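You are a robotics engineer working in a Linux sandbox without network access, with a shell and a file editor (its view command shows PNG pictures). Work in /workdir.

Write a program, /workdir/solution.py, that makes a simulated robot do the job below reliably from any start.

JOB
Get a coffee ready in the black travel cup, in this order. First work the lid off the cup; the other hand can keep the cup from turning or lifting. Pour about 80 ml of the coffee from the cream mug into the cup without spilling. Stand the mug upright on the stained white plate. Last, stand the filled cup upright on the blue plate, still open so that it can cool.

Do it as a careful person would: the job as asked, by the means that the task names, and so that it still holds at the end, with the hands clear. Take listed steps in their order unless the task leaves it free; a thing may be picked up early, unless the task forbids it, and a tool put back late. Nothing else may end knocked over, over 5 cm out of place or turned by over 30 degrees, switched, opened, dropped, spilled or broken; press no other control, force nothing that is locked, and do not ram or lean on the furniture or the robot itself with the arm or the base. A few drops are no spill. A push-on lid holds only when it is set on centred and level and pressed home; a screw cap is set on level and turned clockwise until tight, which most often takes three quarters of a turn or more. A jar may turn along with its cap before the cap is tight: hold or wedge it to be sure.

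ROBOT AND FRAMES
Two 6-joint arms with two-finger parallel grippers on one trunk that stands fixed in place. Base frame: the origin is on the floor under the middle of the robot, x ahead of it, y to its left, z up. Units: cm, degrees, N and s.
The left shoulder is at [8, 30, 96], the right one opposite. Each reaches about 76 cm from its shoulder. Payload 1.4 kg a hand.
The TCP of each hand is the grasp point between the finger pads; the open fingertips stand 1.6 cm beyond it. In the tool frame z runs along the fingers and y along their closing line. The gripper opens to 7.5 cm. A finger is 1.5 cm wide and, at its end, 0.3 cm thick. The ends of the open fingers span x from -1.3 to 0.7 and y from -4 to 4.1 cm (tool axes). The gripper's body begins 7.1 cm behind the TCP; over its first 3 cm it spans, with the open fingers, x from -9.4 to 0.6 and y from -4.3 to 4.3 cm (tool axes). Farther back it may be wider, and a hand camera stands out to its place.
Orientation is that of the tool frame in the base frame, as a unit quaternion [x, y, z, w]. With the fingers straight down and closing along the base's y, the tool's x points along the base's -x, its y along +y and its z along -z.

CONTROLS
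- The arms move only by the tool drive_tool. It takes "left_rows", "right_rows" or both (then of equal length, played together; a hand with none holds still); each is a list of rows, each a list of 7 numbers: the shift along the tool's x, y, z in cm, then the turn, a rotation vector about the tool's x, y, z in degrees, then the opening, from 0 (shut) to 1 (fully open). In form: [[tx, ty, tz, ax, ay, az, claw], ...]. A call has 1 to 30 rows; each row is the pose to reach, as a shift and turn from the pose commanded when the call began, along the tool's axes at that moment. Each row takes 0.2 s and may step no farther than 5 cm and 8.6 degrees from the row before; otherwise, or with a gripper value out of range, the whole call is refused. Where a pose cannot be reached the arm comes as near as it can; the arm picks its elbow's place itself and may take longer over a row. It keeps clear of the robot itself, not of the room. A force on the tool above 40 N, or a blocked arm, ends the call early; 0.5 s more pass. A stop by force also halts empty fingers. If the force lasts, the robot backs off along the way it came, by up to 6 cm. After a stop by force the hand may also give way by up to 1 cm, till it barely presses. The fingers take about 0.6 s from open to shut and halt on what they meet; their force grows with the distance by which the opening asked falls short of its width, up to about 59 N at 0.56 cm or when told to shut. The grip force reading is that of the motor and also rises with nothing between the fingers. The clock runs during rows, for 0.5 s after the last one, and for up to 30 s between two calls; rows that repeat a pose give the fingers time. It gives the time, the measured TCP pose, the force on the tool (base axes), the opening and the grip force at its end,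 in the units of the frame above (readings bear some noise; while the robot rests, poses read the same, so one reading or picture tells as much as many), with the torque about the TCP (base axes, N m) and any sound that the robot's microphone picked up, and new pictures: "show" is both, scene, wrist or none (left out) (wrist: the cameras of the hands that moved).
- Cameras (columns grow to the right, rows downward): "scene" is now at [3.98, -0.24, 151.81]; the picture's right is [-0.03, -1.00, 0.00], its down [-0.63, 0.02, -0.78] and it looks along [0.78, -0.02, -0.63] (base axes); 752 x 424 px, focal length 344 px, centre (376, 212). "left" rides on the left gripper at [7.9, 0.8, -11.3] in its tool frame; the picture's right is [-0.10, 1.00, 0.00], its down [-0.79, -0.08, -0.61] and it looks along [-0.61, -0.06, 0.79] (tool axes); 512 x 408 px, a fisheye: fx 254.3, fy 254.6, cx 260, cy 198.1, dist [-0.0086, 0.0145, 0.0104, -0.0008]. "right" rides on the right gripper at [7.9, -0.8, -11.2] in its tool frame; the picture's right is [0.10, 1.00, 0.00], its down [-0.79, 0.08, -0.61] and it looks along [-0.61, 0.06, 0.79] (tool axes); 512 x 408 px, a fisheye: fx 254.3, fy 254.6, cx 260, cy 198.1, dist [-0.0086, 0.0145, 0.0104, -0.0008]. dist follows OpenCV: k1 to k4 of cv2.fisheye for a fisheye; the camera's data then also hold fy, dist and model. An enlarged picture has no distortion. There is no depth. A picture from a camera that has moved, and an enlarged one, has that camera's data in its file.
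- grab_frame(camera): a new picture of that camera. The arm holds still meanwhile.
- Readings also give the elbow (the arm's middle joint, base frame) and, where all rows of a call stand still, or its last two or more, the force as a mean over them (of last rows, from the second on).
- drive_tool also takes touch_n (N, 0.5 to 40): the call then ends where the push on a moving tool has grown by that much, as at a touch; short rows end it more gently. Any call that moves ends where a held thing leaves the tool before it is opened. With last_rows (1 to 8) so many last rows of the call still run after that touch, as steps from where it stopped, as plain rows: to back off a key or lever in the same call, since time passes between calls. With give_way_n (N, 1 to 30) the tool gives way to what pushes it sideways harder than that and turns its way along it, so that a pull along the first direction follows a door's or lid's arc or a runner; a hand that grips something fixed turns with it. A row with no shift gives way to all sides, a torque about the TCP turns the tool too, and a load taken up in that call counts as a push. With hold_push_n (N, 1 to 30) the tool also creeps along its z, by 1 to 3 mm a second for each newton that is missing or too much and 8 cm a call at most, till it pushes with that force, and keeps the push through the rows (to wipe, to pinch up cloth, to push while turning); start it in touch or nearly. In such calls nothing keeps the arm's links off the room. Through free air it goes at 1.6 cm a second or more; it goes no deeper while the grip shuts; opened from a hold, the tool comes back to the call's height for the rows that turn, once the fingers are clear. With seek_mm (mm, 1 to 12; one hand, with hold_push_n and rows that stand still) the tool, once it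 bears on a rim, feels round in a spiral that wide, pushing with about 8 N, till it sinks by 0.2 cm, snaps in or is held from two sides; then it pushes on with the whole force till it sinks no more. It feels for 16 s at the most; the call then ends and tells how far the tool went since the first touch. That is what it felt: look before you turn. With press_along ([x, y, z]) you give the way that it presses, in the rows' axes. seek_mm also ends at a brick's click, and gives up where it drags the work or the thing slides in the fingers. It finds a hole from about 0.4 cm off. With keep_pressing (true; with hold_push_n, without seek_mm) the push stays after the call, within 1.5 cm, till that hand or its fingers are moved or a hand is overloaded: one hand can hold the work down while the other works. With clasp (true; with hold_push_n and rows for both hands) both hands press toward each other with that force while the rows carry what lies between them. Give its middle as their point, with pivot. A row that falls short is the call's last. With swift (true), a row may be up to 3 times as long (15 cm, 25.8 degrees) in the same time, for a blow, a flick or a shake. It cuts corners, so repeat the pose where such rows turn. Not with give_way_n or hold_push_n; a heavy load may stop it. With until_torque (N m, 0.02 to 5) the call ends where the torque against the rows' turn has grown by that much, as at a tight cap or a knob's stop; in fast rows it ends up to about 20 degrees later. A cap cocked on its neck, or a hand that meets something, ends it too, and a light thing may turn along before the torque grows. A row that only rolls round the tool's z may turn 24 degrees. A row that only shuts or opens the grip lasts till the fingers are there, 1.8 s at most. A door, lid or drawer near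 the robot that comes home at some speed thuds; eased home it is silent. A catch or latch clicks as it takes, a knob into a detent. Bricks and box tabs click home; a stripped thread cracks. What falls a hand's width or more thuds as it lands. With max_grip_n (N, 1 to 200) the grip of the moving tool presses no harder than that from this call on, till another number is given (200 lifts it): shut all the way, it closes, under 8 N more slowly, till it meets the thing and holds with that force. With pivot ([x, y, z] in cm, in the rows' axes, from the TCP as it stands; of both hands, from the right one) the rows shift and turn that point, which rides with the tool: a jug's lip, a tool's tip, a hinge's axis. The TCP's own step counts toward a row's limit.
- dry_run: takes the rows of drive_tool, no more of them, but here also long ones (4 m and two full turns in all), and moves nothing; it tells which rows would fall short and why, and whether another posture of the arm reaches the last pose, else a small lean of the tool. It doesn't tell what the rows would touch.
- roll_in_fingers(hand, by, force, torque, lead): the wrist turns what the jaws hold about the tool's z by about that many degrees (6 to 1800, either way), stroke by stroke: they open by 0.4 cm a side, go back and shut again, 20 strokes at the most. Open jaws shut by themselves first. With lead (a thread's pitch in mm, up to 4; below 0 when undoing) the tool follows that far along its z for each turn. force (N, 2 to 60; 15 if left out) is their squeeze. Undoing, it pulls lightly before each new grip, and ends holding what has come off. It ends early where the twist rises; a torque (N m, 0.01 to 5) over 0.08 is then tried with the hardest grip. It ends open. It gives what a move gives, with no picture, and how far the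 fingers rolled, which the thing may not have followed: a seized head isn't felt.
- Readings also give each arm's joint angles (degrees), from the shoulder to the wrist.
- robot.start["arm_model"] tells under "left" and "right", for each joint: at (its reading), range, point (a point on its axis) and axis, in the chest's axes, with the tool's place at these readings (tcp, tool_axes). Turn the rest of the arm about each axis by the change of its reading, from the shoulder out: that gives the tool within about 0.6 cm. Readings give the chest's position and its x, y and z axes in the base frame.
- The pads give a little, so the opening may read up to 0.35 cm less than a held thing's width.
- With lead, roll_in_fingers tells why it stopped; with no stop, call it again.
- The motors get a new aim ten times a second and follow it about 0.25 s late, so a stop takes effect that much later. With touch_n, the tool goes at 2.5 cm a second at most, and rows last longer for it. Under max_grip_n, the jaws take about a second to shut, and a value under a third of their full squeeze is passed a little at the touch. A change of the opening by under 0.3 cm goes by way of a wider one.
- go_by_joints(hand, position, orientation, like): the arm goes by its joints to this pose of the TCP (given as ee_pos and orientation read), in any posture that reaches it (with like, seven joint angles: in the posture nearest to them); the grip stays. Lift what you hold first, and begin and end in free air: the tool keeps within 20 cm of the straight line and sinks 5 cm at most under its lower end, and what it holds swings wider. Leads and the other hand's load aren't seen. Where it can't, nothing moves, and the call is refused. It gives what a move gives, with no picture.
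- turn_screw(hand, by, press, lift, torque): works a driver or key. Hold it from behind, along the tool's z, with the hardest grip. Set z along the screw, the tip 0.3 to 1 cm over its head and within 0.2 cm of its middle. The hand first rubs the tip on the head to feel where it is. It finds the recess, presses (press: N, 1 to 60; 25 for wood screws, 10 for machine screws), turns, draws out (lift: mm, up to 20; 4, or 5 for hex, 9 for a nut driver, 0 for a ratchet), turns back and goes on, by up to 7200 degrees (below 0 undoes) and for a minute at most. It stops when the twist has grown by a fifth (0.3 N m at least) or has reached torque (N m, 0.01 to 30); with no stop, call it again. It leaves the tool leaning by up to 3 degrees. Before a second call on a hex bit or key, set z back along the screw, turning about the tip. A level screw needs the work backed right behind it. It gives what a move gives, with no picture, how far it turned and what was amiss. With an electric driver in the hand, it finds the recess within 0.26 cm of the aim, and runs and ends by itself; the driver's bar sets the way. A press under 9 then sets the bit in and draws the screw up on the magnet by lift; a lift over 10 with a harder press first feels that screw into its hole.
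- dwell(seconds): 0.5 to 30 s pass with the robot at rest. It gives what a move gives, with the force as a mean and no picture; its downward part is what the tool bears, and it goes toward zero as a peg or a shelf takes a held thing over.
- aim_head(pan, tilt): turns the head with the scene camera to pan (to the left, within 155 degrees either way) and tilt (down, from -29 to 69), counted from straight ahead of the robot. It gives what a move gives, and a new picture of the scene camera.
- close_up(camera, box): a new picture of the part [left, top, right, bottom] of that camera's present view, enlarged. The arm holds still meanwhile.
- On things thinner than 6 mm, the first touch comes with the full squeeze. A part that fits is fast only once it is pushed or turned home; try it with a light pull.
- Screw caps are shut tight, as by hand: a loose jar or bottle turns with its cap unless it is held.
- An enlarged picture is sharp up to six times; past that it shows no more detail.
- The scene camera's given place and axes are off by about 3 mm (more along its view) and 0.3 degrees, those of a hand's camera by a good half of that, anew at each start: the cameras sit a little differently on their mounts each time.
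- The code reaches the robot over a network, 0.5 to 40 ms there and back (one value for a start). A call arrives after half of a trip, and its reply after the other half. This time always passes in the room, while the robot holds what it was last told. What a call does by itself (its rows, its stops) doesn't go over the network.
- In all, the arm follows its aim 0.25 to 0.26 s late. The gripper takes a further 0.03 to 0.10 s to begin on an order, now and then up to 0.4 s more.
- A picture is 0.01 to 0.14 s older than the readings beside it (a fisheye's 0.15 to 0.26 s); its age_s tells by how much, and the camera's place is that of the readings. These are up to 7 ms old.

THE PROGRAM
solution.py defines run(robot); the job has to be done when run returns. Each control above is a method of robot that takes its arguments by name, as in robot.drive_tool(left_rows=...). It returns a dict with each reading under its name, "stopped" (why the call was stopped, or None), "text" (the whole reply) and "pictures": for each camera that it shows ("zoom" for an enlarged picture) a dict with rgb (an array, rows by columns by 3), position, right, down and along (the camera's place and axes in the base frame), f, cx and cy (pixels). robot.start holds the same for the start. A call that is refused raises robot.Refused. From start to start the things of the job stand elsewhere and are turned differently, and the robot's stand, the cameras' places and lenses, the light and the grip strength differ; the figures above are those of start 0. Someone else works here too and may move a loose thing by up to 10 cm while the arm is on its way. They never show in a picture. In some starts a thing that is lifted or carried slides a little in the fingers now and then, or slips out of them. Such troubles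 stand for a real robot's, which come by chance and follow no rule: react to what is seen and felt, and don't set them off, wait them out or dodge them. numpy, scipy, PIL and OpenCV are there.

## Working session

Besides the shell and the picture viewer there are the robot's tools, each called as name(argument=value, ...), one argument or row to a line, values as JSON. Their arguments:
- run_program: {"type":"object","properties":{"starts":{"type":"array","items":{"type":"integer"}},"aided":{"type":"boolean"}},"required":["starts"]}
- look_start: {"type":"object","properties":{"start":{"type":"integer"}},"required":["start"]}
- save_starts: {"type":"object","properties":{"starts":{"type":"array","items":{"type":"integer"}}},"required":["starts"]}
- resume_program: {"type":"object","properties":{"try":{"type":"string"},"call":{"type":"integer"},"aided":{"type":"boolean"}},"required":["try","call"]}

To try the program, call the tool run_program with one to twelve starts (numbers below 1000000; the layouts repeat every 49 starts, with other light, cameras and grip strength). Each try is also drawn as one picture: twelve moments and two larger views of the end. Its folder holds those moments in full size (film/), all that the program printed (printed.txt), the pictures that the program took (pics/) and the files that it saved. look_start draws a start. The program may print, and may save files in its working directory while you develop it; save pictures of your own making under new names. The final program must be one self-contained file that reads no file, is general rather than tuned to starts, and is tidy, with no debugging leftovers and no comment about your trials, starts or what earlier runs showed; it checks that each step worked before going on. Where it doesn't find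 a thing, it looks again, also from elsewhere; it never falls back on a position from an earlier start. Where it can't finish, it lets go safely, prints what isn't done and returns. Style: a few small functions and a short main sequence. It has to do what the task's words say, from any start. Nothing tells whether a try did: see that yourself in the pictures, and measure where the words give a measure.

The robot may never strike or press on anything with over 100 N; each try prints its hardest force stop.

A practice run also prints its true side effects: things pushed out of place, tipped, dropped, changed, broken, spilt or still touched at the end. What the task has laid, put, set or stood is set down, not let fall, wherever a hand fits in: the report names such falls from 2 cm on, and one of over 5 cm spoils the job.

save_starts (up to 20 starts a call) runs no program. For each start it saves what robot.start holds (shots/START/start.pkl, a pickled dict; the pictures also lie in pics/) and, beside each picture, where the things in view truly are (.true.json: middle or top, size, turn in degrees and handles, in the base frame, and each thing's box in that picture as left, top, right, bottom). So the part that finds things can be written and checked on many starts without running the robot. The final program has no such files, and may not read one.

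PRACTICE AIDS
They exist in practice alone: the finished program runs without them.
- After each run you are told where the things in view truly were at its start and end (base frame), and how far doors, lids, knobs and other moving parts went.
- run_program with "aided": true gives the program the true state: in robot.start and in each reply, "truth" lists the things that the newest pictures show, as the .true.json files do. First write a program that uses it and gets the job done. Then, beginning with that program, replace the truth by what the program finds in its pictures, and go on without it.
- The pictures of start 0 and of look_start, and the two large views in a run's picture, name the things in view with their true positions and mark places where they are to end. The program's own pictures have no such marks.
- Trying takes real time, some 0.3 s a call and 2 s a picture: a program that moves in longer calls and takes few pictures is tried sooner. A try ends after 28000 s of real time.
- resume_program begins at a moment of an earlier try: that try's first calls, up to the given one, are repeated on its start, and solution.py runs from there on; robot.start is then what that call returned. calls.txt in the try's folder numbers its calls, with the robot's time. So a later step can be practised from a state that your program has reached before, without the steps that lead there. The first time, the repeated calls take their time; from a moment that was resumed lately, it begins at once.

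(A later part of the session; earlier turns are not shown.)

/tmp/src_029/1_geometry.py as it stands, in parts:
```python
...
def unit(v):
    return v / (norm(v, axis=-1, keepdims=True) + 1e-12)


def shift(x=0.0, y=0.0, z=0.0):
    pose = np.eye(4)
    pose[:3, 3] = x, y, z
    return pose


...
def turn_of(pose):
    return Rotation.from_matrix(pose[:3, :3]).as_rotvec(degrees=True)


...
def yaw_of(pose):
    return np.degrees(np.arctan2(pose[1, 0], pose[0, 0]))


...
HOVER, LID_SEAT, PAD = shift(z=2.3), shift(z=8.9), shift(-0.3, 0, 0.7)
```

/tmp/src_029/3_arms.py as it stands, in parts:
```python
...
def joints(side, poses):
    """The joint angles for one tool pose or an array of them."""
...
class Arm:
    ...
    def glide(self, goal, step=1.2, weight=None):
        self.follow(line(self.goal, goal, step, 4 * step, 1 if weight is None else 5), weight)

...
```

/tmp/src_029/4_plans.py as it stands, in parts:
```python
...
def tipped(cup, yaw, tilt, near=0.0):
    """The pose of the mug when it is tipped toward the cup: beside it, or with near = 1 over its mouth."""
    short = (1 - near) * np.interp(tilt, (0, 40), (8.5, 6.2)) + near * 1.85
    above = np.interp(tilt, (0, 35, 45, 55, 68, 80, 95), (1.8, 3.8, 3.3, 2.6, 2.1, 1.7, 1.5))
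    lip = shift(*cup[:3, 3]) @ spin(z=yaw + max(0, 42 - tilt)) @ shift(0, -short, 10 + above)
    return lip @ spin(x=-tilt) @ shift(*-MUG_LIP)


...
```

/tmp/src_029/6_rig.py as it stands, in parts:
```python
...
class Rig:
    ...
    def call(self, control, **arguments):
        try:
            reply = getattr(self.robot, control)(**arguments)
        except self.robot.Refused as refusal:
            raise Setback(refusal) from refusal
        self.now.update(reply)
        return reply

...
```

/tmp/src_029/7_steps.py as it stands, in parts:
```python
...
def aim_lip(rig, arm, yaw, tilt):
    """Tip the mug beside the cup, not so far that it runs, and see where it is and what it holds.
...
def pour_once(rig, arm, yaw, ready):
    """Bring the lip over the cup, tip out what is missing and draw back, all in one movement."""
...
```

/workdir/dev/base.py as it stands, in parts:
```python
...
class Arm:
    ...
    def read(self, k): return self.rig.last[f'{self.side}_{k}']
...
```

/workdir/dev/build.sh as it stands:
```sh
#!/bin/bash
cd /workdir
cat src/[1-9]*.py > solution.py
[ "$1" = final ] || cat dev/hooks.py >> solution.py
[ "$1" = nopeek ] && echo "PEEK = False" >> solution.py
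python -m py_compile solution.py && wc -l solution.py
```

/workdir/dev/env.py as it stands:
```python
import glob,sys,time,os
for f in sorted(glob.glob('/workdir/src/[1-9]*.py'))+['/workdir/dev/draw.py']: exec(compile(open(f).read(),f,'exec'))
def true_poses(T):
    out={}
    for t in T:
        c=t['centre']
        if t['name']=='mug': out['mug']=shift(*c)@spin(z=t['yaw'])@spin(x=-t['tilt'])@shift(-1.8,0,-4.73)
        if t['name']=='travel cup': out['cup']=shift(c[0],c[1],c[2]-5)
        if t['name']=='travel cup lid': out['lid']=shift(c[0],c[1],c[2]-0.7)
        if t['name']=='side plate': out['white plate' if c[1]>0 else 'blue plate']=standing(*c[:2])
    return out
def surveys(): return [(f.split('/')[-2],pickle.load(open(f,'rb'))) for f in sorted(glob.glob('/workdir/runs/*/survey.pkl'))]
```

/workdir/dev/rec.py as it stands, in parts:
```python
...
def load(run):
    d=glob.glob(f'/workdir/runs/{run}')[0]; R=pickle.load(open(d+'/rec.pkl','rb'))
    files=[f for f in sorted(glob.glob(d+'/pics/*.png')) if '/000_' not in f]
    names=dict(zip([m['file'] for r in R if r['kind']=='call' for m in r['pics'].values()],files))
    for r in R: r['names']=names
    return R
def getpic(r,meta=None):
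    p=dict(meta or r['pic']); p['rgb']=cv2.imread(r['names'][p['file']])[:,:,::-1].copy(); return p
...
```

```bash
cd /workdir && cat dev/lg.sh; ls -d runs/029*; grep -E 'gauge|stroke|TAKE|hang' runs/029_start63/log.txt | cut -c1-170; cat /tmp/body.py /tmp/b1.py | head -60
```

```text
#!/bin/bash
# lg.sh RUN [pattern] 
grep -v "match .*plate\|SURVEY\|stops so far: .'\]" /workdir/runs/$1/log.txt | grep "${2:-.}" | sed -e 's/  */ /g' -e 's/\[ /[/g' -e 's/ \]/]/g'| cut -c1-${3:-170}
runs/029_start114
runs/029_start13
runs/029_start17
runs/029_start18
runs/029_start19
runs/029_start49
runs/029_start54
runs/029_start56
runs/029_start57
runs/029_start59
runs/029_start63
runs/029_start9
[11] TAKE cup BY_TOP -1 h0/d40 (59.5,-9.0,0.0;0) > (56.6,-10.5,0.0;0) q [ 26.  36.  66.  31. -20.  17.]
[41] TAKE cup BY_WAIST -1 h82/d46 (56.5,-10.5,0.0;0) > None q [  6.  49.  59.  60.  42. 108.]
[55] TAKE cup BY_LID 1 h-70/d20 (56.5,-10.5,0.0;0) > None q [-31.  46.  58.  11. -37.  16.]
[101] TAKE mug BY_HANDLE 1 h-21/d34 (74.5,7.0,0.0;159) > None q [-18.  49.  56.  19.  -3.   2.]
[117]  hang [ 0.6 -0.  -0.5] 2.7 0.81 read (74.4,7.3,0.8;159) true [74.7  7.4 91.8] yaw 159.0 tilt 2 foot 0.2
[120]  hang [ 0.3 -0.1 -0.3] 1.5 0.97 read (60.9,-0.0,1.8;157) true [61.4 -0.4 93.1] yaw 156.0 tilt 1 foot 1.6
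[124]  gauge ml 122.5 tilt 38 39.8 lip d [ 0.39 -1.08  0.65] turn [-1.8 -1.   0. ] true tilt 40
[127]  gauge ml 120.8 tilt 48 48.6 lip d [ 0.25  0.02 -0.22] turn [-0.6 -0.4 -0. ] true tilt 48
[130]  gauge ml 119.9 tilt 52 51.9 lip d [-0.03  0.36 -0.77] turn [ 0.1 -1.2  0. ] true tilt 51
[133]  gauge ml 121.7 tilt 52 52.6 lip d [ 0.17 -0.01 -0.25] turn [-0.6  0.  -0. ] true tilt 52
[134] stroke [ 52.  120.8  80. ] peak 82.0
[138]  gauge ml 50.4 tilt 59 59.0 lip d [-0.29  0.19 -0.43] turn [ 0.  -0.7  0. ] true tilt 58
[141]  gauge ml 50.6 tilt 59 59.3 lip d [-0.1  -0.14 -0.09] turn [-0.3  0.   0. ] true tilt 58
[145]  hang [ 0.3 -0.1 -0.2] 1.5 0.71 read (60.9,0.2,2.6;157) true [61.4 -0.1 93.9] yaw 156.0 tilt 1 foot 2.4
[148]  hang [ 0.3 -0.  -0.2] 1.6 0.84 read (61.1,11.6,2.7;158) true [61.9 11.7 94.1] yaw 158.0 tilt 1 foot 2.5
[152]  hang [ 0.4 -0.1 -0.1] 0.8 0.99 read (61.8,30.9,5.1;160) true [62.6 31.4 96.5] yaw 160.0 tilt 2 foot 4.9
[167] TAKE cup BY_TOP -1 h-20/d35 (56.1,-11.4,0.0;0) > (64.6,-37.1,0.7;0) q [ 30.  30.  76.  31. -39.  34.]
def _body(rig):
    arm = rig.arms[LEFT]; arm.push = np.array([0,1,1,1,0,0])
    arm.move = Move('mug', BY_HANDLE, None, None, None)
    try:
        arm.glide(shift(1, -13, 0.7) @ arm.goal, 1.4)
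    except Setback as s:
        _log(s)
    for k in range(2):
        rig.call('grab_frame', camera='left'); _log('w', arm.width, 't', rig.now['t'], 'read', _xy(arm.pose @ inv(arm.grasp)), _tr('mug'))
        rig.call('dwell', seconds=0.5)
def _body(rig):
    arm = rig.arms[LEFT]; cup = rig.room.poses['cup']
    def lag():
        D = inv(arm.aim) @ arm.pose
        return f"lag {norm(D[:3, 3]):.1f} {norm(turn_of(D)):.1f} q {(joints(1, arm.pose) - joints(1, arm.aim)).round(1)}"
    def go(tag, goals):
        before = lag()
        try:
            arm.follow(goals); _log('ok', tag, lag())
        except Setback as s:
            _log('STOP', tag, len(goals), s, 'before', before, 'q', joints(1, goals[-1]).round()); 
    rows = Arm.rows(type('X', (), dict(aim=arm.aim, name='left', claw=0))(), [arm.aim_for(tipped(cup, 95, t) @ arm.grasp, 4.5) for t in (48, 50, 52, 60, 70, 80)])
    _log(rig.robot.dry_run(**rows)['text'])
    go('up', line(arm.goal, shift(z=6) @ arm.goal, 1, 4))
    for x, y, z, yaw in (41.4, -9.1, 6, 95), (37.8, -9.5, 6, 95), (41.4, -9.1, 6, 115), (56, -9, 6, 115), (52, -9, 0, 95), (32, -9, 6, 95), (44, 3, 5, 95):
        c = standing(x, y, 0, z); T = lambda t: tipped(c, yaw, t) @ arm.grasp
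        _log('==', x, y, z, yaw)
        go('to', line(arm.goal, T(46), 1, 4))
        for still in 8, 20, 0:
            go('back', line(arm.goal, T(46), 0.9, 3.6))
            go(f'fwd{still}', line(arm.goal, T(52), 0.6, 2.4) + [T(52)] * still)
        go('still', [arm.goal] * 20)
        go('slowup', line(arm.goal, shift(z=2) @ arm.goal, 0.1, 1))
        go('up', line(arm.goal, shift(z=2) @ arm.goal, 0.9, 1))
```

```bash
cd /workdir && cat dev/rec.py | head -30; cat > /tmp/tab.py <<'E'
import glob,pickle,re,sys
sys.path.insert(0,'/workdir')
src=''.join(open(f).read() for f in sorted(glob.glob('/workdir/src/[1-9]*.py')))
exec(src)
np.set_printoptions(precision=0,suppress=True,linewidth=200)
for d in sorted(glob.glob('/workdir/runs/02[5-9]_*')+glob.glob('/workdir/runs/0[3-9]*')):
    try: R=pickle.load(open(d+'/rec.pkl','rb'))
    except Exception: continue
    log=open(d+'/log.txt').read()
    for m in re.finditer(r'\[(\d+)\] stroke \[(.*?)\] peak ([\d.]+)',log):
        n=int(m[1]); G=[g for g in R if g['kind']=='gauge']
        b=[g for g in G if g['n']<=n][-1]; a=[g['result'][1] for g in G if g['n']>n][:2]
        c=[c for c in R if c['kind']=='call' and c['n']==n][0]; A=c['arms']['left']; cup=c['room']['cup']
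        yaw=yaw_of(b['expected']); pk=float(m[3])
        q0=joints(1,A['goal']); q1=joints(1,tipped(cup,yaw,pk,1)@A['grasp'])
        print(d[14:],m[2].split()[1],'pk',pk,'left',np.round(a),'yaw',round(yaw),'cup',cup[:2,3],'q',q0,q1,'lag',(joints(1,A['goal'])-joints(1,A['pose']))[3:].round(1).tolist())
E
python /tmp/tab.py
```

```text
exec(open('/workdir/dev/env.py').read())
def load(run):
    d=glob.glob(f'/workdir/runs/{run}')[0]; R=pickle.load(open(d+'/rec.pkl','rb'))
    files=[f for f in sorted(glob.glob(d+'/pics/*.png')) if '/000_' not in f]
    names=dict(zip([m['file'] for r in R if r['kind']=='call' for m in r['pics'].values()],files))
    for r in R: r['names']=names
    return R
def getpic(r,meta=None):
    p=dict(meta or r['pic']); p['rgb']=cv2.imread(r['names'][p['file']])[:,:,::-1].copy(); return p
if __name__=='__main__' and sys.argv[0].endswith('rec.py'):
    ims=[];lab=[]
    for spec in sys.argv[1:]:
        run,ns=spec.split(':'); ns=[int(n) for n in ns.split(',')]
        for r in load(run):
            if r['kind']=='refine' and r['n'] in ns:
                ims.append(draw(getpic(r),[(globals()[r['shape']],r['result'][0])],450,0.7,r['balls'])); lab.append(f"{run} {r['n']} {r['shape']} {r['result'][1]:.2f}")
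    sheet(ims,4,labels=lab)
025_start0 119.9 pk 82.5 left [42. 41.] yaw 115 cup [ 56. -10.] q [-27.  42.  65.   6.  -3.  61.] [-34.  34.  93. -33.   9.  84.] lag [0.7, 0.2, -0.0]
025_start10 116.8 pk 83.0 left [36. 33.] yaw 100 cup [45. -7.] q [-27.  21.  96.  -5. -21.  67.] [-34.  14. 121. -42. -11.  86.] lag [-0.2, 0.2, -0.2]
025_start16 118.7 pk 82.5 left [40. 39.] yaw 95 cup [40. -9.] q [-29.  13. 108. -16. -30.  69.] [-36.   7. 132. -49. -20.  88.] lag [-0.4, 0.3, -0.1]
028_start1 118.4 pk 83.0 left [43. 42.] yaw 95 cup [ 48. -11.] q [-28.  37.  74.   4. -26.  67.] [-34.  25. 106. -37. -15.  84.] lag [0.8, 0.3, 0.5]
028_start11 117.6 pk 83.0 left [37. 37.] yaw 105 cup [42. -1.] q [-22.   6. 113.  -5. -21.  66.] [-30.  -1. 138. -42.  -8.  85.] lag [0.2, -0.1, -0.4]
028_start12 116.2 pk 83.0 left [36. 34.] yaw 110 cup [50.  2.] q [-14.  21.  93.   2. -23.  68.] [-21.  11. 121. -36. -11.  85.] lag [0.3, 0.1, -0.2]
028_start14 119. pk 82.5 left [42. 45.] yaw 115 cup [ 57. -11.] q [-28.  45.  59.  10.  -5.  59.] [-35.  36.  88. -28.   9.  82.] lag [0.7, 0.4, 0.0]
028_start15 113.2 pk 83.5 left [35. 34.] yaw 105 cup [52. -2.] q [-20.  30.  77.   9. -19.  67.] [-27.  18. 112. -35.  -6.  84.] lag [0.3, 0.1, 0.2]
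028_start2 117.6 pk 83.0 left [36. 35.] yaw 105 cup [48. -3.] q [-22.  20.  96.  -4. -19.  68.] [-29.  12. 124. -43.  -7.  86.] lag [0.3, 0.2, -0.0]
028_start3 116.7 pk 83.0 left [37. 36.] yaw 100 cup [46. -6.] q [-26.  20.  95.  -4. -21.  68.] [-33.  12. 124. -44.  -9.  87.] lag [0.4, 0.4, 0.3]
028_start4 120.2 pk 82.5 left [40. 39.] yaw 105 cup [45. -1.] q [-21.  17. 102.  -3. -20.  67.] [-29.   9. 127. -39.  -8.  84.] lag [0.1, 0.4, -0.3]
028_start6 122.8 pk 81.5 left [40. 39.] yaw 110 cup [42.  1.] q [-20.  -3. 122. -11. -19.  67.] [-32. -10. 146. -45.  -4.  87.] lag [0.5, 0.4, -0.2]
029_start114 121.8 pk 82.0 left [39. 42.] yaw 95 cup [41. -9.] q [-33.  17. 102. -10. -19.  69.] [-41.  11. 127. -47.  -8.  88.] lag [0.9, 0.2, 0.2]
029_start13 119.2 pk 82.5 left [38. 38.] yaw 115 cup [41.  5.] q [-16.  -4. 123. -10. -19.  66.] [-28. -12. 146. -42.  -3.  86.] lag [0.5, 0.6, 0.1]
029_start17 118.5 pk 82.5 left [40. 41.] yaw 105 cup [47. -1.] q [-19.  15. 102.  -2. -22.  71.] [-27.   6. 129. -39. -10.  88.] lag [0.7, -0.0, -0.4]
029_start18 119.2 pk 82.5 left [42. 40.] yaw 105 cup [53. -2.] q [-16.  32.  81.  -0. -27.  69.] [-22.  21. 111. -39. -17.  86.] lag [-0.3, 0.5, -0.1]
029_start19 122.5 pk 82.0 left [41. 41.] yaw 110 cup [42.  2.] q [-16.   1. 119.  -9. -27.  66.] [-25.  -8. 142. -39. -14.  83.] lag [-0.4, 0.3, -0.1]
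029_start49 116.5 pk 83.0 left [40. 38.] yaw 115 cup [ 55. -11.] q [-25.  40.  69.   2. -13.  63.] [-33.  30.  95. -31.  -0.  86.] lag [0.7, 0.4, -0.0]
029_start54 120. pk 82.5 left [40. 40.] yaw 105 cup [45. -1.] q [-21.  12. 106.  -5. -18.  69.] [-29.   6. 131. -44.  -7.  87.] lag [0.3, 0.1, -0.1]
029_start56 121.4 pk 82.0 left [41. 40.] yaw 105 cup [ 50. -16.] q [-33.  43.  58.  15. -11.  63.] [-40.  30.  91. -22.   3.  83.] lag [0.5, 0.2, -0.3]
029_start57 119.9 pk 82.5 left [41. 40.] yaw 100 cup [41. -4.] q [-28.   8. 112.  -8. -18.  69.] [-36.   2. 137. -47.  -6.  87.] lag [0.4, 0.1, 0.1]
029_start59 117.5 pk 83.0 left [36. 35.] yaw 95 cup [45. -8.] q [-28.  25.  88.   2. -19.  72.] [-34.  16. 118. -40.  -9.  88.] lag [0.5, 0.4, -0.6]
029_start63 120.8 pk 82.0 left [50. 51.] yaw 115 cup [ 56. -11.] q [-26.  43.  66.   5. -11.  60.] [-33.  33.  92. -28.   2.  82.] lag [0.3, -0.1, -0.4]
029_start9 120.4 pk 82.5 left [42. 41.] yaw 110 cup [47.  2.] q [-14.  16. 104.  -4. -25.  67.] [-21.   7. 127. -36. -13.  83.] lag [-0.1, 0.0, -0.1]
```

```bash
cd /workdir && cat > /tmp/body.py <<'E'
def _body(rig):
    arm = rig.arms[LEFT]; arm.push = np.array([0,1,1,1,0,0]); rig.shapes['cup'] = OPEN_CUP
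    arm.move = Move('mug', BY_HANDLE, None, None, None); rig.volumes = [120.8, 50.5]
    pour_once(rig, arm, 115, 59)
    for k in range(2): aim_lip(rig, arm, 115, 59)
    arm.glide(shift(z=1) @ tipped(rig.room.poses['cup'], 115, 42) @ arm.grasp)
    rig.call('dwell', seconds=2)
E
python dev/mkres.py 029_start63 141 /tmp/body.py nopeek; sed -n 139,143p runs/029_start63/calls.txt | cut -c1-100
```

```text
1365 solution.py
139 252.1 s drive_tool
140 254.1 s dwell
141 254.1 s close_up
142 256.6 s drive_tool
143 260.7 s drive_tool
```

resume_program(
  try="029_start63",
  call=141,
  aided=true,
)

```text
start 63: the program ran to its end; ended at 272 s after 9 calls; force stops 0; side effects: used mug tipped; used mug is still touched; picture: runs/031_start63/film.png
truly, at the start (base frame, cm): travel cup middle [60.1, -8.9, 96.4], turned 143.0 degrees; mug middle [73.3, 7.8, 96.1], turned 159.0 degrees; side plate middle [62.0, 30.9, 92.4], turned -65.0 degrees; side plate middle [65.2, -37.1, 92.4], turned 68.0 degrees; travel cup lid middle [60.1, -8.9, 101.0], turned 143.0 degrees; utensil drawer middle [72.6, 26.5, 75.9], slid to 0.0 (shut 0.0, open 38.0); coffee drawer middle [72.6, -38.5, 75.9], slid to 0.0 (shut 0.0, open 38.0); coffee pod middle [81.5, 35.5, 93.6], turned -90.0 degrees
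truly, at the end (base frame, cm): travel cup middle [56.8, -11.3, 96.4], turned 143.0 degrees; mug middle [66.8, -5.1, 102.1], turned 114.0 degrees; side plate middle [62.0, 30.9, 92.4], turned -65.0 degrees; side plate middle [65.2, -37.1, 92.4], turned 68.0 degrees; utensil drawer middle [72.6, 26.5, 75.9], slid to 0.0 (shut 0.0, open 38.0); cereal bowl middle [94.0, 24.0, 94.8], turned -90.0 degrees; coffee pod middle [81.5, 35.5, 93.6], turned -90.0 degrees; sponge middle [103.0, 11.0, 93.0]; coffee pod middle [89.0, 35.5, 93.6], turned -50.0 degrees
truly, parts that move: utensil drawer slides from 0 (shut) to 380 (open) mm: 0 at the start, 0 to 0 on the way, 0 at the end; coffee drawer slides from 0 (shut) to 380 (open) mm: 0 at the start, 0 to 0 on the way, 0 at the end
```

```bash
cd /workdir && cat runs/031_start63/log.txt | cut -c1-170
```

```text
[0] stroke [59.  50.5  9.7] peak 79.5
[4]  gauge ml 41.1 tilt 59 59.4 lip d [0.06 0.14 0.07] turn [-0.4  0.1  0. ] true tilt 58
[7]  gauge ml 40.3 tilt 59 59.4 lip d [-0.12  0.15 -0.11] turn [-0.4 -0.   0. ] true tilt 58
[9] END real 44 sim 271.8
```

```bash
cd /workdir && ls runs/031_start63/pics runs/031_start63/film | head -40; python - <<'E'
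import cv2,glob,numpy as np
f=sorted(glob.glob('/workdir/runs/031_start63/pics/*zoom*.png'))[-1]
g=sorted(glob.glob('/workdir/runs/031_start63/film/*.png'))
a=cv2.imread(f); print(f,a.shape,[cv2.imread(x).shape for x in g[-3:]])
E
```

```text
runs/031_start63/film:
00_254s.png
01_254s.png
02_254s.png
03_269s.png
04_269s.png
05_269s.png
06_269s.png
07_269s.png
08_269s.png
09_272s.png
10_272s.png
11_272s.png

runs/031_start63/pics:
172_zoom.json
172_zoom.png
176_zoom.json
176_zoom.png
179_zoom.json
179_zoom.png
/workdir/runs/031_start63/pics/179_zoom.png (424, 752, 3) [(400, 640, 3), (400, 640, 3), (400, 640, 3)]
```

View /workdir/runs/031_start63/film.png

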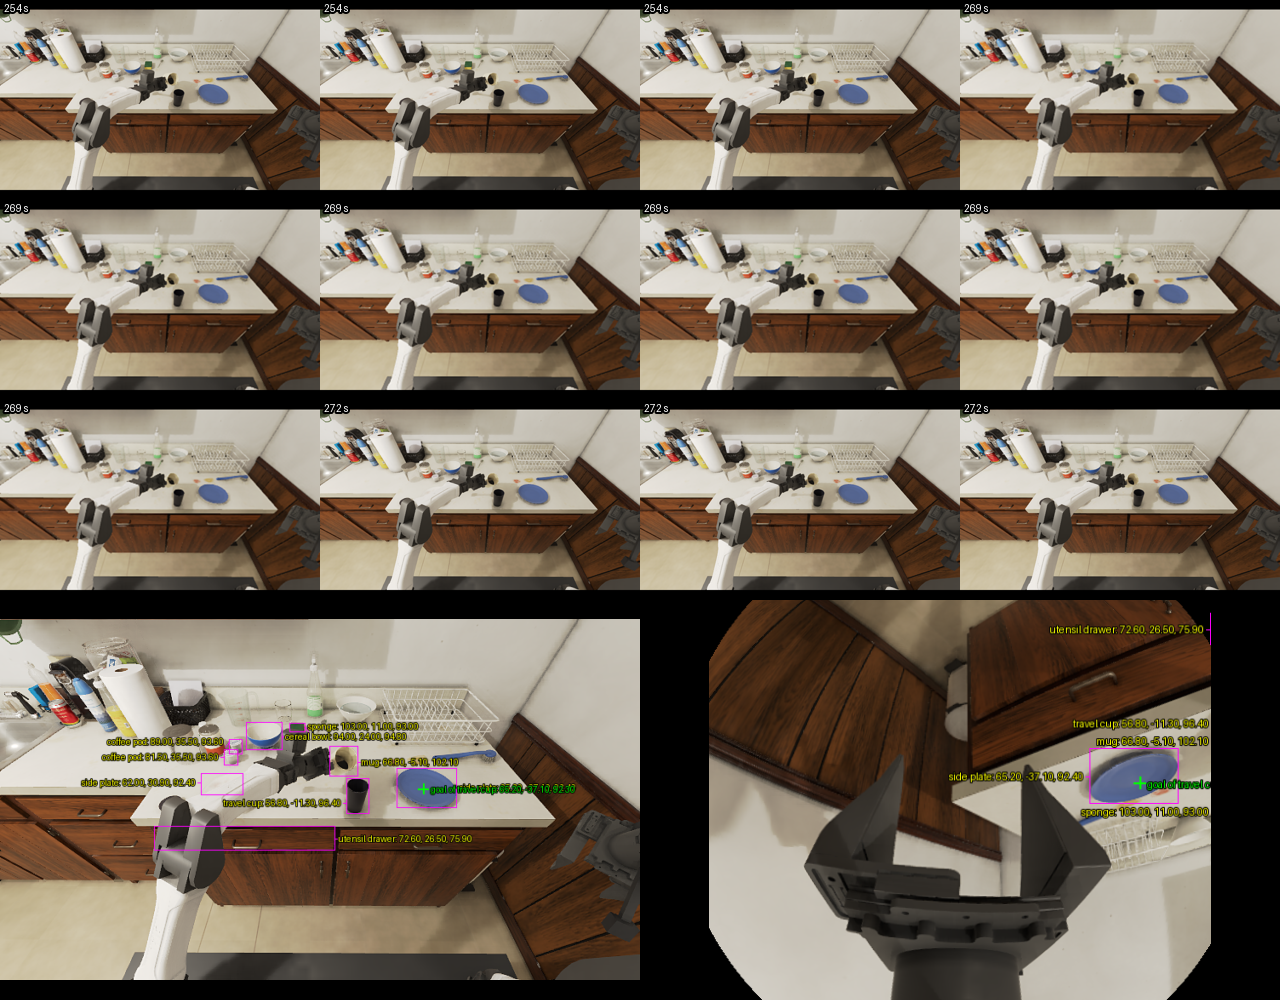

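View /workdir/runs/031_start63/pics/179_zoom.png

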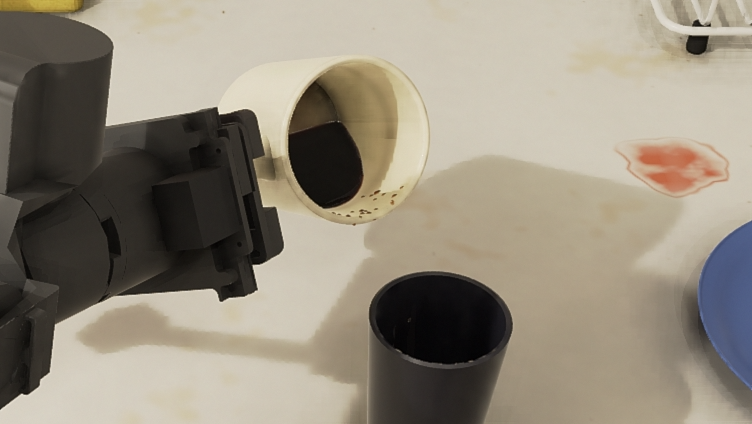

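```bash
cd /workdir; cat > /tmp/hg.py <<'E'
import glob,pickle,re,sys
from collections import defaultdict
src=''.join(open(f).read() for f in sorted(glob.glob('/workdir/src/[1-9]*.py')))
exec(src)
np.set_printoptions(precision=1,suppress=True,linewidth=200)
tot=0
for d in sorted(glob.glob('/workdir/runs/02[5-9]_*')+glob.glob('/workdir/runs/0[3-9]*')):
    try: R=pickle.load(open(d+'/rec.pkl','rb'))
    except Exception: continue
    by=defaultdict(list)
    for r in R:
        if r['kind']=='refine' and r['shape']=='MUG' and r['spread']==(1,0.7,1,5): by[r['n']].append(r)
    C={c['n']:c for c in R if c['kind']=='call'}; prev=0; lastload=None
    for n,fs in by.items():
        c=C[n]; A=c['arms']['left']; 
        t=[t for t in c['truth'] or [] if t['name']=='mug']
        opts=[(f['result'][1], turn_of(inv(f['result'][0])@A['pose']@A['load'])[1], ((inv(f['result'][0])@A['pose']-inv(A['load']))@PAD)[:3,3]) for f in fs]
        a=max(opts,key=lambda o:o[0]); b=max(opts,key=lambda o:o[0]-0.004*abs(o[1])); tot+=1
        if abs(a[1]-b[1])>4 or a[1]>11 or norm(a[2])>1.4 or a[0]<0.7:
            print(d[14:],n,'best %.2f %.0f'%a[:2],a[2],'| pref %.2f %.0f'%b[:2],b[2],'| true',t and (t[0]['tilt'],round(t[0]['foot_top_z'][0]-91.4,1)),'read tilt %.0f'%turn_of(inv(A['goal'])@A['pose'])[1])
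print(tot)
E
python /tmp/hg.py
```

```text
025_start10 137 best 0.99 18 [-0.5  0.2  4.2] | pref 0.99 18 [-0.5  0.2  4.2] | true (13, -0.2) read tilt -4
025_start10 140 best 0.88 15 [-0.3 -0.1  0.3] | pref 0.88 15 [-0.3 -0.1  0.3] | true (17, 4.5) read tilt -0
025_start16 188 best 0.99 7 [ 0.3  0.1 -0.1] | pref 0.99 2 [0.3 0.1 0.3] | true (8, 2.2) read tilt -0
025_start16 213 best 0.99 8 [ 0.2  0.  -0. ] | pref 0.99 4 [0.2 0.  0.4] | true (11, 3.2) read tilt -0
028_start11 182 best 1.00 7 [-0.3  0.  -0. ] | pref 0.99 2 [-0.3  0.1  0.4] | true (2, 2.6) read tilt -0
028_start11 185 best 0.96 7 [-0.3  0.1 -0.1] | pref 0.95 1 [-0.3  0.   0.4] | true (2, 2.5) read tilt -0
028_start14 188 best 0.99 7 [-0.3  0.  -0.3] | pref 0.97 2 [-0.3  0.   0.1] | true (3, 2.2) read tilt 0
028_start15 151 best 0.88 9 [-0.1  0.1 -0.5] | pref 0.87 3 [-0.1  0.1 -0. ] | true (4, 1.4) read tilt -1
028_start15 233 best 0.98 6 [-0.2  0.1 -0.6] | pref 0.98 2 [-0.2  0.  -0.3] | true (1, 3.5) read tilt -0
028_start15 237 best 0.98 6 [-0.1  0.  -0.6] | pref 0.97 2 [-0.2  0.  -0.2] | true (1, 5.7) read tilt 0
028_start6 174 best 0.87 8 [-0.3 -0.   0.5] | pref 0.87 2 [-0.3 -0.   0.9] | true (8, 1.3) read tilt -0
029_start114 115 best 1.00 11 [-0.6  0.2  3.7] | pref 1.00 9 [-0.8  0.2  3.9] | true (8, -0.2) read tilt -6
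029_start114 146 best 0.99 10 [-0.9  0.   2.9] | pref 0.99 10 [-0.9  0.   2.9] | true (6, -0.1) read tilt -4
029_start19 135 best 0.91 8 [-0.2  0.  -0.1] | pref 0.89 2 [-0.2 -0.   0.4] | true (2, 2.1) read tilt -1
029_start19 138 best 0.99 8 [-0.3 -0.  -0.1] | pref 0.99 3 [-0.3 -0.   0.3] | true (2, 1.9) read tilt -1
029_start19 170 best 0.97 10 [-0.4 -0.1  0.4] | pref 0.96 5 [-0.4 -0.1  0.8] | true (9, 4.9) read tilt -0
029_start49 190 best 0.97 7 [-0.4  0.  -0.2] | pref 0.96 1 [-0.3 -0.   0.3] | true (4, 1.1) read tilt 0
029_start49 228 best 0.95 22 [-0.2  0.  -1.3] | pref 0.91 8 [-0.5  0.   0.1] | true (8, 4.4) read tilt 0
029_start54 112 best 0.91 19 [ 0.4  0.2 -1.1] | pref 0.89 9 [ 0.1  0.1 -0.1] | true (8, 1.4) read tilt -1
029_start56 28 best 0.45 16 [-0.1 -0.2  0. ] | pref 0.45 16 [-0.1 -0.2  0. ] | true (4, 1.4) read tilt 0
029_start56 31 best 0.42 21 [ 0.  -0.4  0.5] | pref 0.39 12 [ 0.5 -0.3  1.3] | true (5, 2.3) read tilt -1
029_start56 122 best 0.96 7 [ 0.  -0.1 -0.8] | pref 0.95 2 [ 0.1 -0.1 -0.4] | true (3, 1.8) read tilt 0
029_start56 160 best 0.88 1 [-1.3  0.2 -0.6] | pref 0.88 1 [-1.3  0.2 -0.6] | true (1, 5.8) read tilt 0
029_start59 149 best 0.96 6 [-0.1  0.1 -0.3] | pref 0.96 1 [-0.1  0.1  0.1] | true (1, 1.6) read tilt 0
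029_start9 175 best 0.89 7 [ 0.3 -0.  -0.5] | pref 0.87 2 [ 0.3 -0.1 -0.1] | true (5, 4.4) read tilt 1
156
```

```bash
cd /workdir && cat > /tmp/mv.py <<'E'
import glob,pickle,re,sys
import numpy as np
np.set_printoptions(precision=1,suppress=True,linewidth=200)
n=0
for d in sorted(glob.glob('/workdir/runs/0[12]*')+glob.glob('/workdir/runs/0[3-9]*')):
    try: R=pickle.load(open(d+'/rec.pkl','rb'))
    except Exception: continue
    last={}; n+=1
    for c in R:
        if c['kind']!='call': continue
        for t in c.get('truth') or []:
            k=t['name']+('L' if t['centre'][1]>0 else 'R')*(t['name']=='side plate')
            if k not in ('side plateL','side plateR','mug','travel cup','travel cup lid'): continue
            p=np.array(t['centre'])
            if k in last:
                n0,p0=last[k]
                held=any(x['now'][s+'_grasp_force']>10 for x in R if x['kind']=='call' and n0<=x['n']<=c['n'] for s in ('left','right')) if 'now' in c else True
                if np.linalg.norm(p-p0)>2 and ('plate' in k or not held):
                    print(d[14:],k,n0,c['n'],p0,p-p0,[round(np.linalg.norm(c['arms'][s]['pose'][:3,3]-p0)) for s in ('left','right')])
            last[k]=(c['n'],p)
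print(n)
E
python /tmp/mv.py
```

```text
018_start65 mug 67 68 [48.4 -1.1 97.6] [-1.3 -0.3 -1.5] [10, 54]
019_start8 mug 208 209 [42.3  9.6 97.4] [-1.4  0.6 -1.3] [9, 62]
020_start10 travel cup 282 283 [46.  -6.6 97.2] [-0.5 -1.8 -0.8] [60, 7]
020_start10 travel cup 287 288 [45.4 -8.8 96.5] [-5.8  3.4  0.8] [62, 9]
020_start10 travel cup 288 289 [39.6 -5.4 97.3] [  0.  -21.1   3.1] [57, 24]
020_start10 travel cup 289 290 [ 39.6 -26.5 100.4] [ -9.8 -15.8   1.8] [77, 20]
020_start10 travel cup 290 291 [ 29.8 -42.3 102.2] [-7.1 -4.9  0.6] [91, 10]
020_start14 side plateL 188 189 [62.  30.9 92.4] [-4.5 12.7  0.2] [10, 89]
50
```

```bash
cd /workdir && grep -H "SETBACK" runs/02[5-9]*/log.txt | sed -e 's/runs\///' -e 's/\/log.txt//' | cut -c1-190; dev/lg.sh 028_start11 'TAKE\|SETBACK\|match cup\|sight' | head -20
```

```text
025_start14:[167] SETBACK in carry the mug has slipped out of the fingers shares [0.29, 0.2]
025_start14:[169] SETBACK in release stopped in row 1 (left hand): the held thing left the tool; the commanded pose is now the measured one shares [0.29, 0.2]
028_start11:[13] SETBACK in confirm the cup is no longer where it was shares [0.85, 0.0]
028_start15:[161] SETBACK in gauge the coffee in the mug cannot be made out shares [0.23, 0.79]
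028_start9:[152] SETBACK in gauge the coffee in the mug cannot be made out shares [0.11, 0.75]
028_start9:[198] SETBACK in gauge the coffee in the mug cannot be made out shares [0.1, 0.75]
028_start9:[245] SETBACK in gauge the coffee in the mug cannot be made out shares [0.1, 0.67]
028_start9:[292] SETBACK in gauge the coffee in the mug cannot be made out shares [0.12, 0.75]
028_start9:[337] SETBACK in gauge the coffee in the mug cannot be made out shares [0.13, 0.67]
[9] match cup (60.6,8.5,0.0;0) [0.83, 0.56] err [0. 0.1 0.] 0 tilt 0
[10] TAKE mug BY_RIM 1 h40/d30 (41.7,12.0,0.0;-70) > (46.8,14.0,0.0;170) q [-43. 10. 98. 60. 59. -76.]
[13] SETBACK in confirm the cup is no longer where it was shares [0.85, 0.0]
[20] match cup (60.5,8.4,0.0;0) [0.93, 0.57] err [-0.1 0. 0.] 0 tilt 0
[21] TAKE mug BY_RIM 1 h38/d25 (41.6,11.9,0.0;-72) > (46.8,14.0,0.0;170) q [-45. 9. 102. 55. 64. -74.]
[26] sight left mug 0.92 d [0.25 -1.28 0.62] turn [-4.3 -3.8 0.] cam [] true [41.5 11.9 91.4] yaw -70.0 tilt 0 foot 0.0
[29] sight left mug 0.98 d [-0.1 0.36 0.05] turn [-1. 0.6 -0.1] cam [] true [41.5 11.9 91.4] yaw -70.0 tilt 0 foot 0.0
[47] match cup (60.5,8.5,0.0;0) [0.92, 0.58] err [-0.1 0.1 0.] 0 tilt 0
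[48] TAKE cup BY_TOP -1 h40/d25 (60.5,8.5,0.0;0) > (42.4,-1.5,0.0;0) q [34. 48. 56. 11. 5. -3.]
[54] sight right cup 0.89 d [0.2 -0.05 -0.01] turn [0.1 2.3 0.] cam [] true [60.6 8.4 91.4] yaw 0 tilt 0 foot 0.0
[59] sight right cup 0.89 d [-0.14 0.15 0.1] turn [-0.1 -0.2 0.] cam [-0.15] true [60.6 8.4 91.4] yaw 0 tilt 0 foot 0.0
[81] match cup (42.6,-1.1,0.0;0) [0.75, 0.32] err [0.1 0.1 0.] 0 tilt 0
[82] TAKE cup BY_WAIST -1 h100/d46 (42.6,-1.1,0.0;0) > None q [20. 32. 86. 52. 43. 104.]
[89] sight right cup 0.71 d [0.03 -0.13 -0.36] turn [-1.2 1.9 0.] cam [-0.09] true [42.5 -1.2 91.4] yaw 0 tilt 0 foot 0.0
[93] sight right cup 0.63 d [0.12 -0.03 0.1] turn [0.7 0.1 -0.] cam [-0.09] true [42.5 -1.2 91.4] yaw 0 tilt 0 foot 0.0
[95] TAKE cup BY_LID 1 h-55/d30 (42.6,-1.1,0.0;0) > None q [-35. 7. 109. 6. -17. 10.]
[101] sight left cup 0.66 d [-0.35 -0.46 1.21] turn [-1.9 1.8 -0.] cam [-0.06] true [42.6 -1.1 91.4] yaw 0 tilt 0 foot 0.0
[104] sight left cup 0.79 d [-0.14 -0.24 -0.13] turn [0.5 0.9 -0.] cam [-0.06] true [42.6 -1.1 91.4] yaw 0 tilt 0 foot 0.0
[134] match cup (42.4,-0.7,0.0;0) [0.58, 0.76] err [0.3 0.1 0.] 0 tilt 0
[136] TAKE mug BY_HANDLE 1 h-7/d38 (46.5,14.0,0.0;173) > None q [-31. -11. 133. 8. 19. -16.]
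```

```bash
cd /workdir && ls shots | tr '\n' ' '; ls shots/3 shots/3/pics; cat > /tmp/mv2.py <<'E'
import glob,pickle,re,sys,json
import numpy as np
np.set_printoptions(precision=1,suppress=True,linewidth=200)
seen=set()
for d in sorted(glob.glob('/workdir/runs/0[12]*')+glob.glob('/workdir/runs/0[3-9]*')):
    try: R=pickle.load(open(d+'/rec.pkl','rb'))
    except Exception: continue
    s=int(d.split('start')[1]); fs=glob.glob(f'/workdir/shots/{s%49}/pics/*scene.true.json')
    if not fs: continue
    T=json.load(open(fs[0])); T=T if isinstance(T,list) else T.get('things',T)
    C=[c for c in R if c['kind']=='call' and c.get('truth') and c['control']=='aim_head']
    if not C or C[0]['t']>40: continue
    seen.add(s)
    for t in C[0]['truth']:
        m=[np.array(t['centre'])-u['centre'] for u in T if u['name']==t['name'] and 'centre' in u]
        if m:
            m=min(m,key=np.linalg.norm)
            if np.linalg.norm(m)>1 and t['name'] in('mug','travel cup','side plate'): print(d[14:],t['name'],m)
print(sorted(seen))
E
python /tmp/mv2.py
```

```text
0 1 10 11 12 13 14 15 16 17 18 19 2 3 4 5 6 7 8 9 shots/3:
pics
start.pkl

shots/3/pics:
000_left.json
000_left.png
000_left.true.json
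000_right.json
000_right.png
000_right.true.json
000_scene.json
000_scene.png
000_scene.true.json
[0, 1, 2, 3, 4, 5, 6, 7, 8, 9, 10, 11, 12, 13, 14, 15, 16, 17, 18, 19, 49, 54, 56, 57, 59, 63, 65, 114]
```

```bash
cd /workdir && cat > /tmp/mv3.py <<'E'
import glob,pickle,re,sys
import numpy as np
np.set_printoptions(precision=1,suppress=True,linewidth=200)
for d in sorted(glob.glob('/workdir/runs/0[12]*')+glob.glob('/workdir/runs/0[3-9]*')):
    try: R=pickle.load(open(d+'/rec.pkl','rb'))
    except Exception: continue
    last={}; C=[c for c in R if c['kind']=='call']
    for c in C:
        for t in c.get('truth') or []:
            k=t['name']+('L' if t['centre'][1]>0 else 'R')*(t['name']=='side plate')
            if k in ('coffee pod',) or 'drawer' in k: continue
            p=np.array(t['centre'])
            if k in last:
                n0,p0=last[k]
                near=min(min(np.linalg.norm(x['arms'][s]['pose'][:3,3]-q) for q in (p0,p)) for x in C if n0<=x['n']<=c['n'] for s in ('left','right'))
                if np.linalg.norm(p-p0)>1.5 and near>12 and n0!=c['n']:
                    print(d[14:],k,n0,c['n'],p0,p-p0,round(near))
            last[k]=(c['n'],p)
E
python /tmp/mv3.py | head -30; grep -l -i "someone\|moved" runs/*/printed.txt runs/*/calls.txt 2>/dev/null | head
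```

```text
018_start16 travel cup 106 107 [ 52.7 -15.4  96.4] [ 0.1 -3.9  0. ] 15
018_start16 travel cup lid 106 107 [ 52.7 -15.4 101. ] [ 0.1 -3.9  0. ] 13
020_start16 travel cup 118 119 [41.6 -9.  96.4] [-3.6 -0.4  0. ] 12
020_start16 travel cup 169 170 [27.7 -9.3 81.8] [-19.8 -26.5 -78.9] 27
020_start16 travel cup 170 171 [  7.9 -35.8   2.9] [ -6.7 -17.5   0. ] 107
023_start16 travel cup 27 28 [41.6 -9.1 96.4] [-1.8 -1.4  0. ] 14
```

```bash
cd /workdir && python - <<'E'
import glob,re,numpy as np
for f in sorted(glob.glob('runs/0[12]*/log.txt')):
    take=None
    for l in open(f):
        if 'TAKE' in l:
            m=re.search(r'\(([-\d.]+),([-\d.]+),',l); take=np.array([float(m[1]),float(m[2])]) if m else None
        m=re.search(r'sight .* true \[(.*?)\]',l)
        if m and take is not None:
            p=np.array(m[1].split(),float)[:2]
            if np.linalg.norm(p-take)>1.5: print(f[5:-8],take,l.strip()[:140])
E
```

```text
018_start14 [76.1  7.8] [28]  sight left mug 0.93 d [ 0.88 -0.33  1.21] turn [ 0.1  0.7 -0. ] cam [0.01] true [73.6  7.5 96.3] yaw 158.0 tilt 1 foot 4.8
018_start14 [75.  7.] [51]  sight left mug 0.74 d [-0.04  0.54  1.31] turn [ 1.5  1.4 -0. ] cam [-0.04] true [73.4  7.4 95.2] yaw 159.0 tilt 0 foot 3.7
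029_start56 [72.8 -1. ] [18]  sight left mug 0.89 d [ 0.3   0.52 -1.02] turn [-0.6  0.2 -0. ] cam [-0.24] true [72.7  1.9 91.4] yaw -168.0 tilt 0 foot 0.0
029_start56 [72.8 -1. ] [22]  sight left mug 0.93 d [0.15 0.06 0.08] turn [-0.3  1.2 -0. ] cam [-0.24] true [72.7  1.9 91.4] yaw -168.0 tilt 0 foot 0.0
```

```bash
cd /workdir; grep -h "confirm.*plate" runs/02[89]*/log.txt | sed -e 's/^[^(]*//' | sort | cut -c1-110 | paste - - | column -t -s$'\t' | cut -c1-200
```

```text
bash: column: command not found
```

```bash
cd /workdir && grep -h "confirm.*plate" runs/02[89]*/log.txt | sed -e 's/^[^(]*//' -e "s/[(),']//g" | sort | cut -c1-110 | paste - - -
```

```text
blue plate [0.83] [0.22]	blue plate [0.89] [0.38]	blue plate [0.96] [0.15]
blue plate [0.97] [0.12]	blue plate [0.97] [0.13]	blue plate [0.97] [0.15]
blue plate [0.97] [0.18]	blue plate [0.97] [0.29]	blue plate [0.97] [0.31]
blue plate [0.98] [0.11]	blue plate [0.98] [0.13]	blue plate [0.98] [0.17]
blue plate [0.98] [0.2]	blue plate [0.99] [0.12]	blue plate [0.99] [0.12]
blue plate [0.99] [0.15]	blue plate [0.99] [0.15]	blue plate [0.99] [0.19]
blue plate [0.99] [0.34]	blue plate [0.9] [0.29]	blue plate [1.0] [0.14]
white plate [0.75] [0.18]	white plate [0.83] [0.25]	white plate [0.84] [0.23]
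white plate [0.85] [0.23]	white plate [0.87] [0.23]	white plate [0.92] [0.31]
white plate [0.94] [0.22]	white plate [0.94] [0.23]	white plate [0.94] [0.25]
white plate [0.94] [0.43]	white plate [0.96] [0.24]	white plate [0.97] [0.25]
white plate [0.97] [0.26]	white plate [0.97] [0.42]	white plate [0.98] [0.28]
white plate [0.98] [0.32]	white plate [0.98] [0.32]	white plate [0.99] [0.35]
white plate [0.99] [0.35]	white plate [0.99] [0.3]	white plate [1.0] [0.33]
```

```bash
cd /workdir && cat dev/env.py | head -8; cat > /tmp/cf.py <<'E'
exec(open('/workdir/dev/rec.py').read())
from collections import defaultdict
rng=np.random.default_rng(0); out=defaultdict(list)
for d in sorted(glob.glob('/workdir/runs/02[89]_*'))[::2]:
    for r in load(d.split('/')[-1]):
        if r['kind']=='refine' and r['pic']['file'].endswith('zoom'):
            R=[c for c in pickle.load(open(d+'/rec.pkl','rb')) if c['kind']=='call' and c['n']==r['n']][0] if 0 else None
            log=open(d+'/log.txt').read()
            if f"[{r['n']}]  match" in log: continue
            pic=getpic(r); shape=globals()[r['shape']]
            for dist in (0,2,3,5,7,10):
                a=rng.uniform(0,6.28); known=shift(dist*np.cos(a),dist*np.sin(a))@r['expected']
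                pose,share=fit(pic,shape,known,r['balls'],9)
                mv=norm(np.cross((pose-known)[:3,3],unit(known[:3,3]-pic['position'])))
                out[r['shape'],dist].append((share,mv))
for k,v in sorted(out.items()):
    v=np.array(v); ok=(v[:,0]>=0.3)&(v[:,1]<=1)
    print(k,len(v),'passes',ok.sum(),np.sort(v[:,0])[:6].round(2) if not k[1] else np.sort(v[v[:,1]<=1,0])[-7:].round(2))
E
time python /tmp/cf.py
```

```text
import glob,sys,time,os
for f in sorted(glob.glob('/workdir/src/[1-9]*.py'))+['/workdir/dev/draw.py']: exec(compile(open(f).read(),f,'exec'))
def true_poses(T):
    out={}
    for t in T:
        c=t['centre']
        if t['name']=='mug': out['mug']=shift(*c)@spin(z=t['yaw'])@spin(x=-t['tilt'])@shift(-1.8,0,-4.73)
        if t['name']=='travel cup': out['cup']=shift(c[0],c[1],c[2]-5)
('BLUE_PLATE', 0) 11 passes 11 [0.83 0.97 0.97 0.97 0.97 0.97]
('BLUE_PLATE', 2) 11 passes 0 []
('BLUE_PLATE', 3) 11 passes 0 [0.1]
('BLUE_PLATE', 5) 11 passes 0 [0.02 0.02 0.03 0.03 0.03 0.04 0.06]
('BLUE_PLATE', 7) 11 passes 0 [0.03 0.03 0.03 0.03 0.03 0.05 0.05]
('BLUE_PLATE', 10) 11 passes 0 [0.02 0.02 0.02 0.03 0.04 0.04 0.05]
('MUG', 0) 61 passes 61 [0.45 0.6  0.6  0.6  0.61 0.63]
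('MUG', 2) 61 passes 6 [0.29 0.3  0.31 0.33 0.33 0.34 0.51]
('MUG', 3) 61 passes 2 [0.26 0.27 0.27 0.28 0.29 0.3  0.34]
('MUG', 5) 61 passes 2 [0.22 0.22 0.23 0.23 0.26 0.35 0.41]
('MUG', 7) 61 passes 0 [0.19 0.2  0.21 0.21 0.24 0.25 0.27]
('MUG', 10) 61 passes 0 [0.17 0.19 0.19 0.2  0.21 0.21 0.21]
('OPEN_CUP', 0) 40 passes 40 [0.54 0.56 0.63 0.66 0.66 0.67]
('OPEN_CUP', 2) 40 passes 2 [0.23 0.24 0.24 0.24 0.27 0.3  0.31]
('OPEN_CUP', 3) 40 passes 1 [0.21 0.22 0.22 0.24 0.24 0.25 0.31]
('OPEN_CUP', 5) 40 passes 0 [0.07 0.1  0.11 0.13 0.15 0.16 0.2 ]
('OPEN_CUP', 7) 40 passes 0 [0.05 0.06 0.06 0.12 0.13 0.15 0.15]
('OPEN_CUP', 10) 40 passes 0 [0.06 0.07 0.08 0.13 0.15 0.16 0.29]
('SHUT_CUP', 0) 39 passes 39 [0.42 0.61 0.62 0.66 0.66 0.67]
('SHUT_CUP', 2) 39 passes 0 [0.13 0.14 0.16 0.16 0.19 0.2  0.29]
('SHUT_CUP', 3) 39 passes 0 [0.14 0.15 0.15 0.18 0.19 0.2  0.22]
('SHUT_CUP', 5) 39 passes 0 [0.08 0.08 0.08 0.08 0.11 0.13 0.13]
('SHUT_CUP', 7) 39 passes 0 [0.08 0.1  0.1  0.12 0.13 0.14 0.18]
('SHUT_CUP', 10) 39 passes 0 [0.08 0.09 0.09 0.1  0.1  0.11 0.11]
('WHITE_PLATE', 0) 11 passes 11 [0.83 0.85 0.94 0.96 0.97 0.98]
('WHITE_PLATE', 2) 11 passes 4 [0.14 0.17 0.18 0.31 0.32 0.37 0.59]
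('WHITE_PLATE', 3) 11 passes 0 [0.12 0.12 0.17 0.17 0.19 0.22 0.25]
('WHITE_PLATE', 5) 11 passes 0 [0.11 0.11 0.14 0.14 0.15 0.16 0.2 ]
('WHITE_PLATE', 7) 11 passes 0 [0.11 0.11 0.11 0.12 0.12 0.13 0.16]
('WHITE_PLATE', 10) 11 passes 0 [0.09 0.1  0.11 0.11 0.15 0.16 0.2 ]
real	0m24.472s
user	0m23.504s
sys	0m0.908s
```

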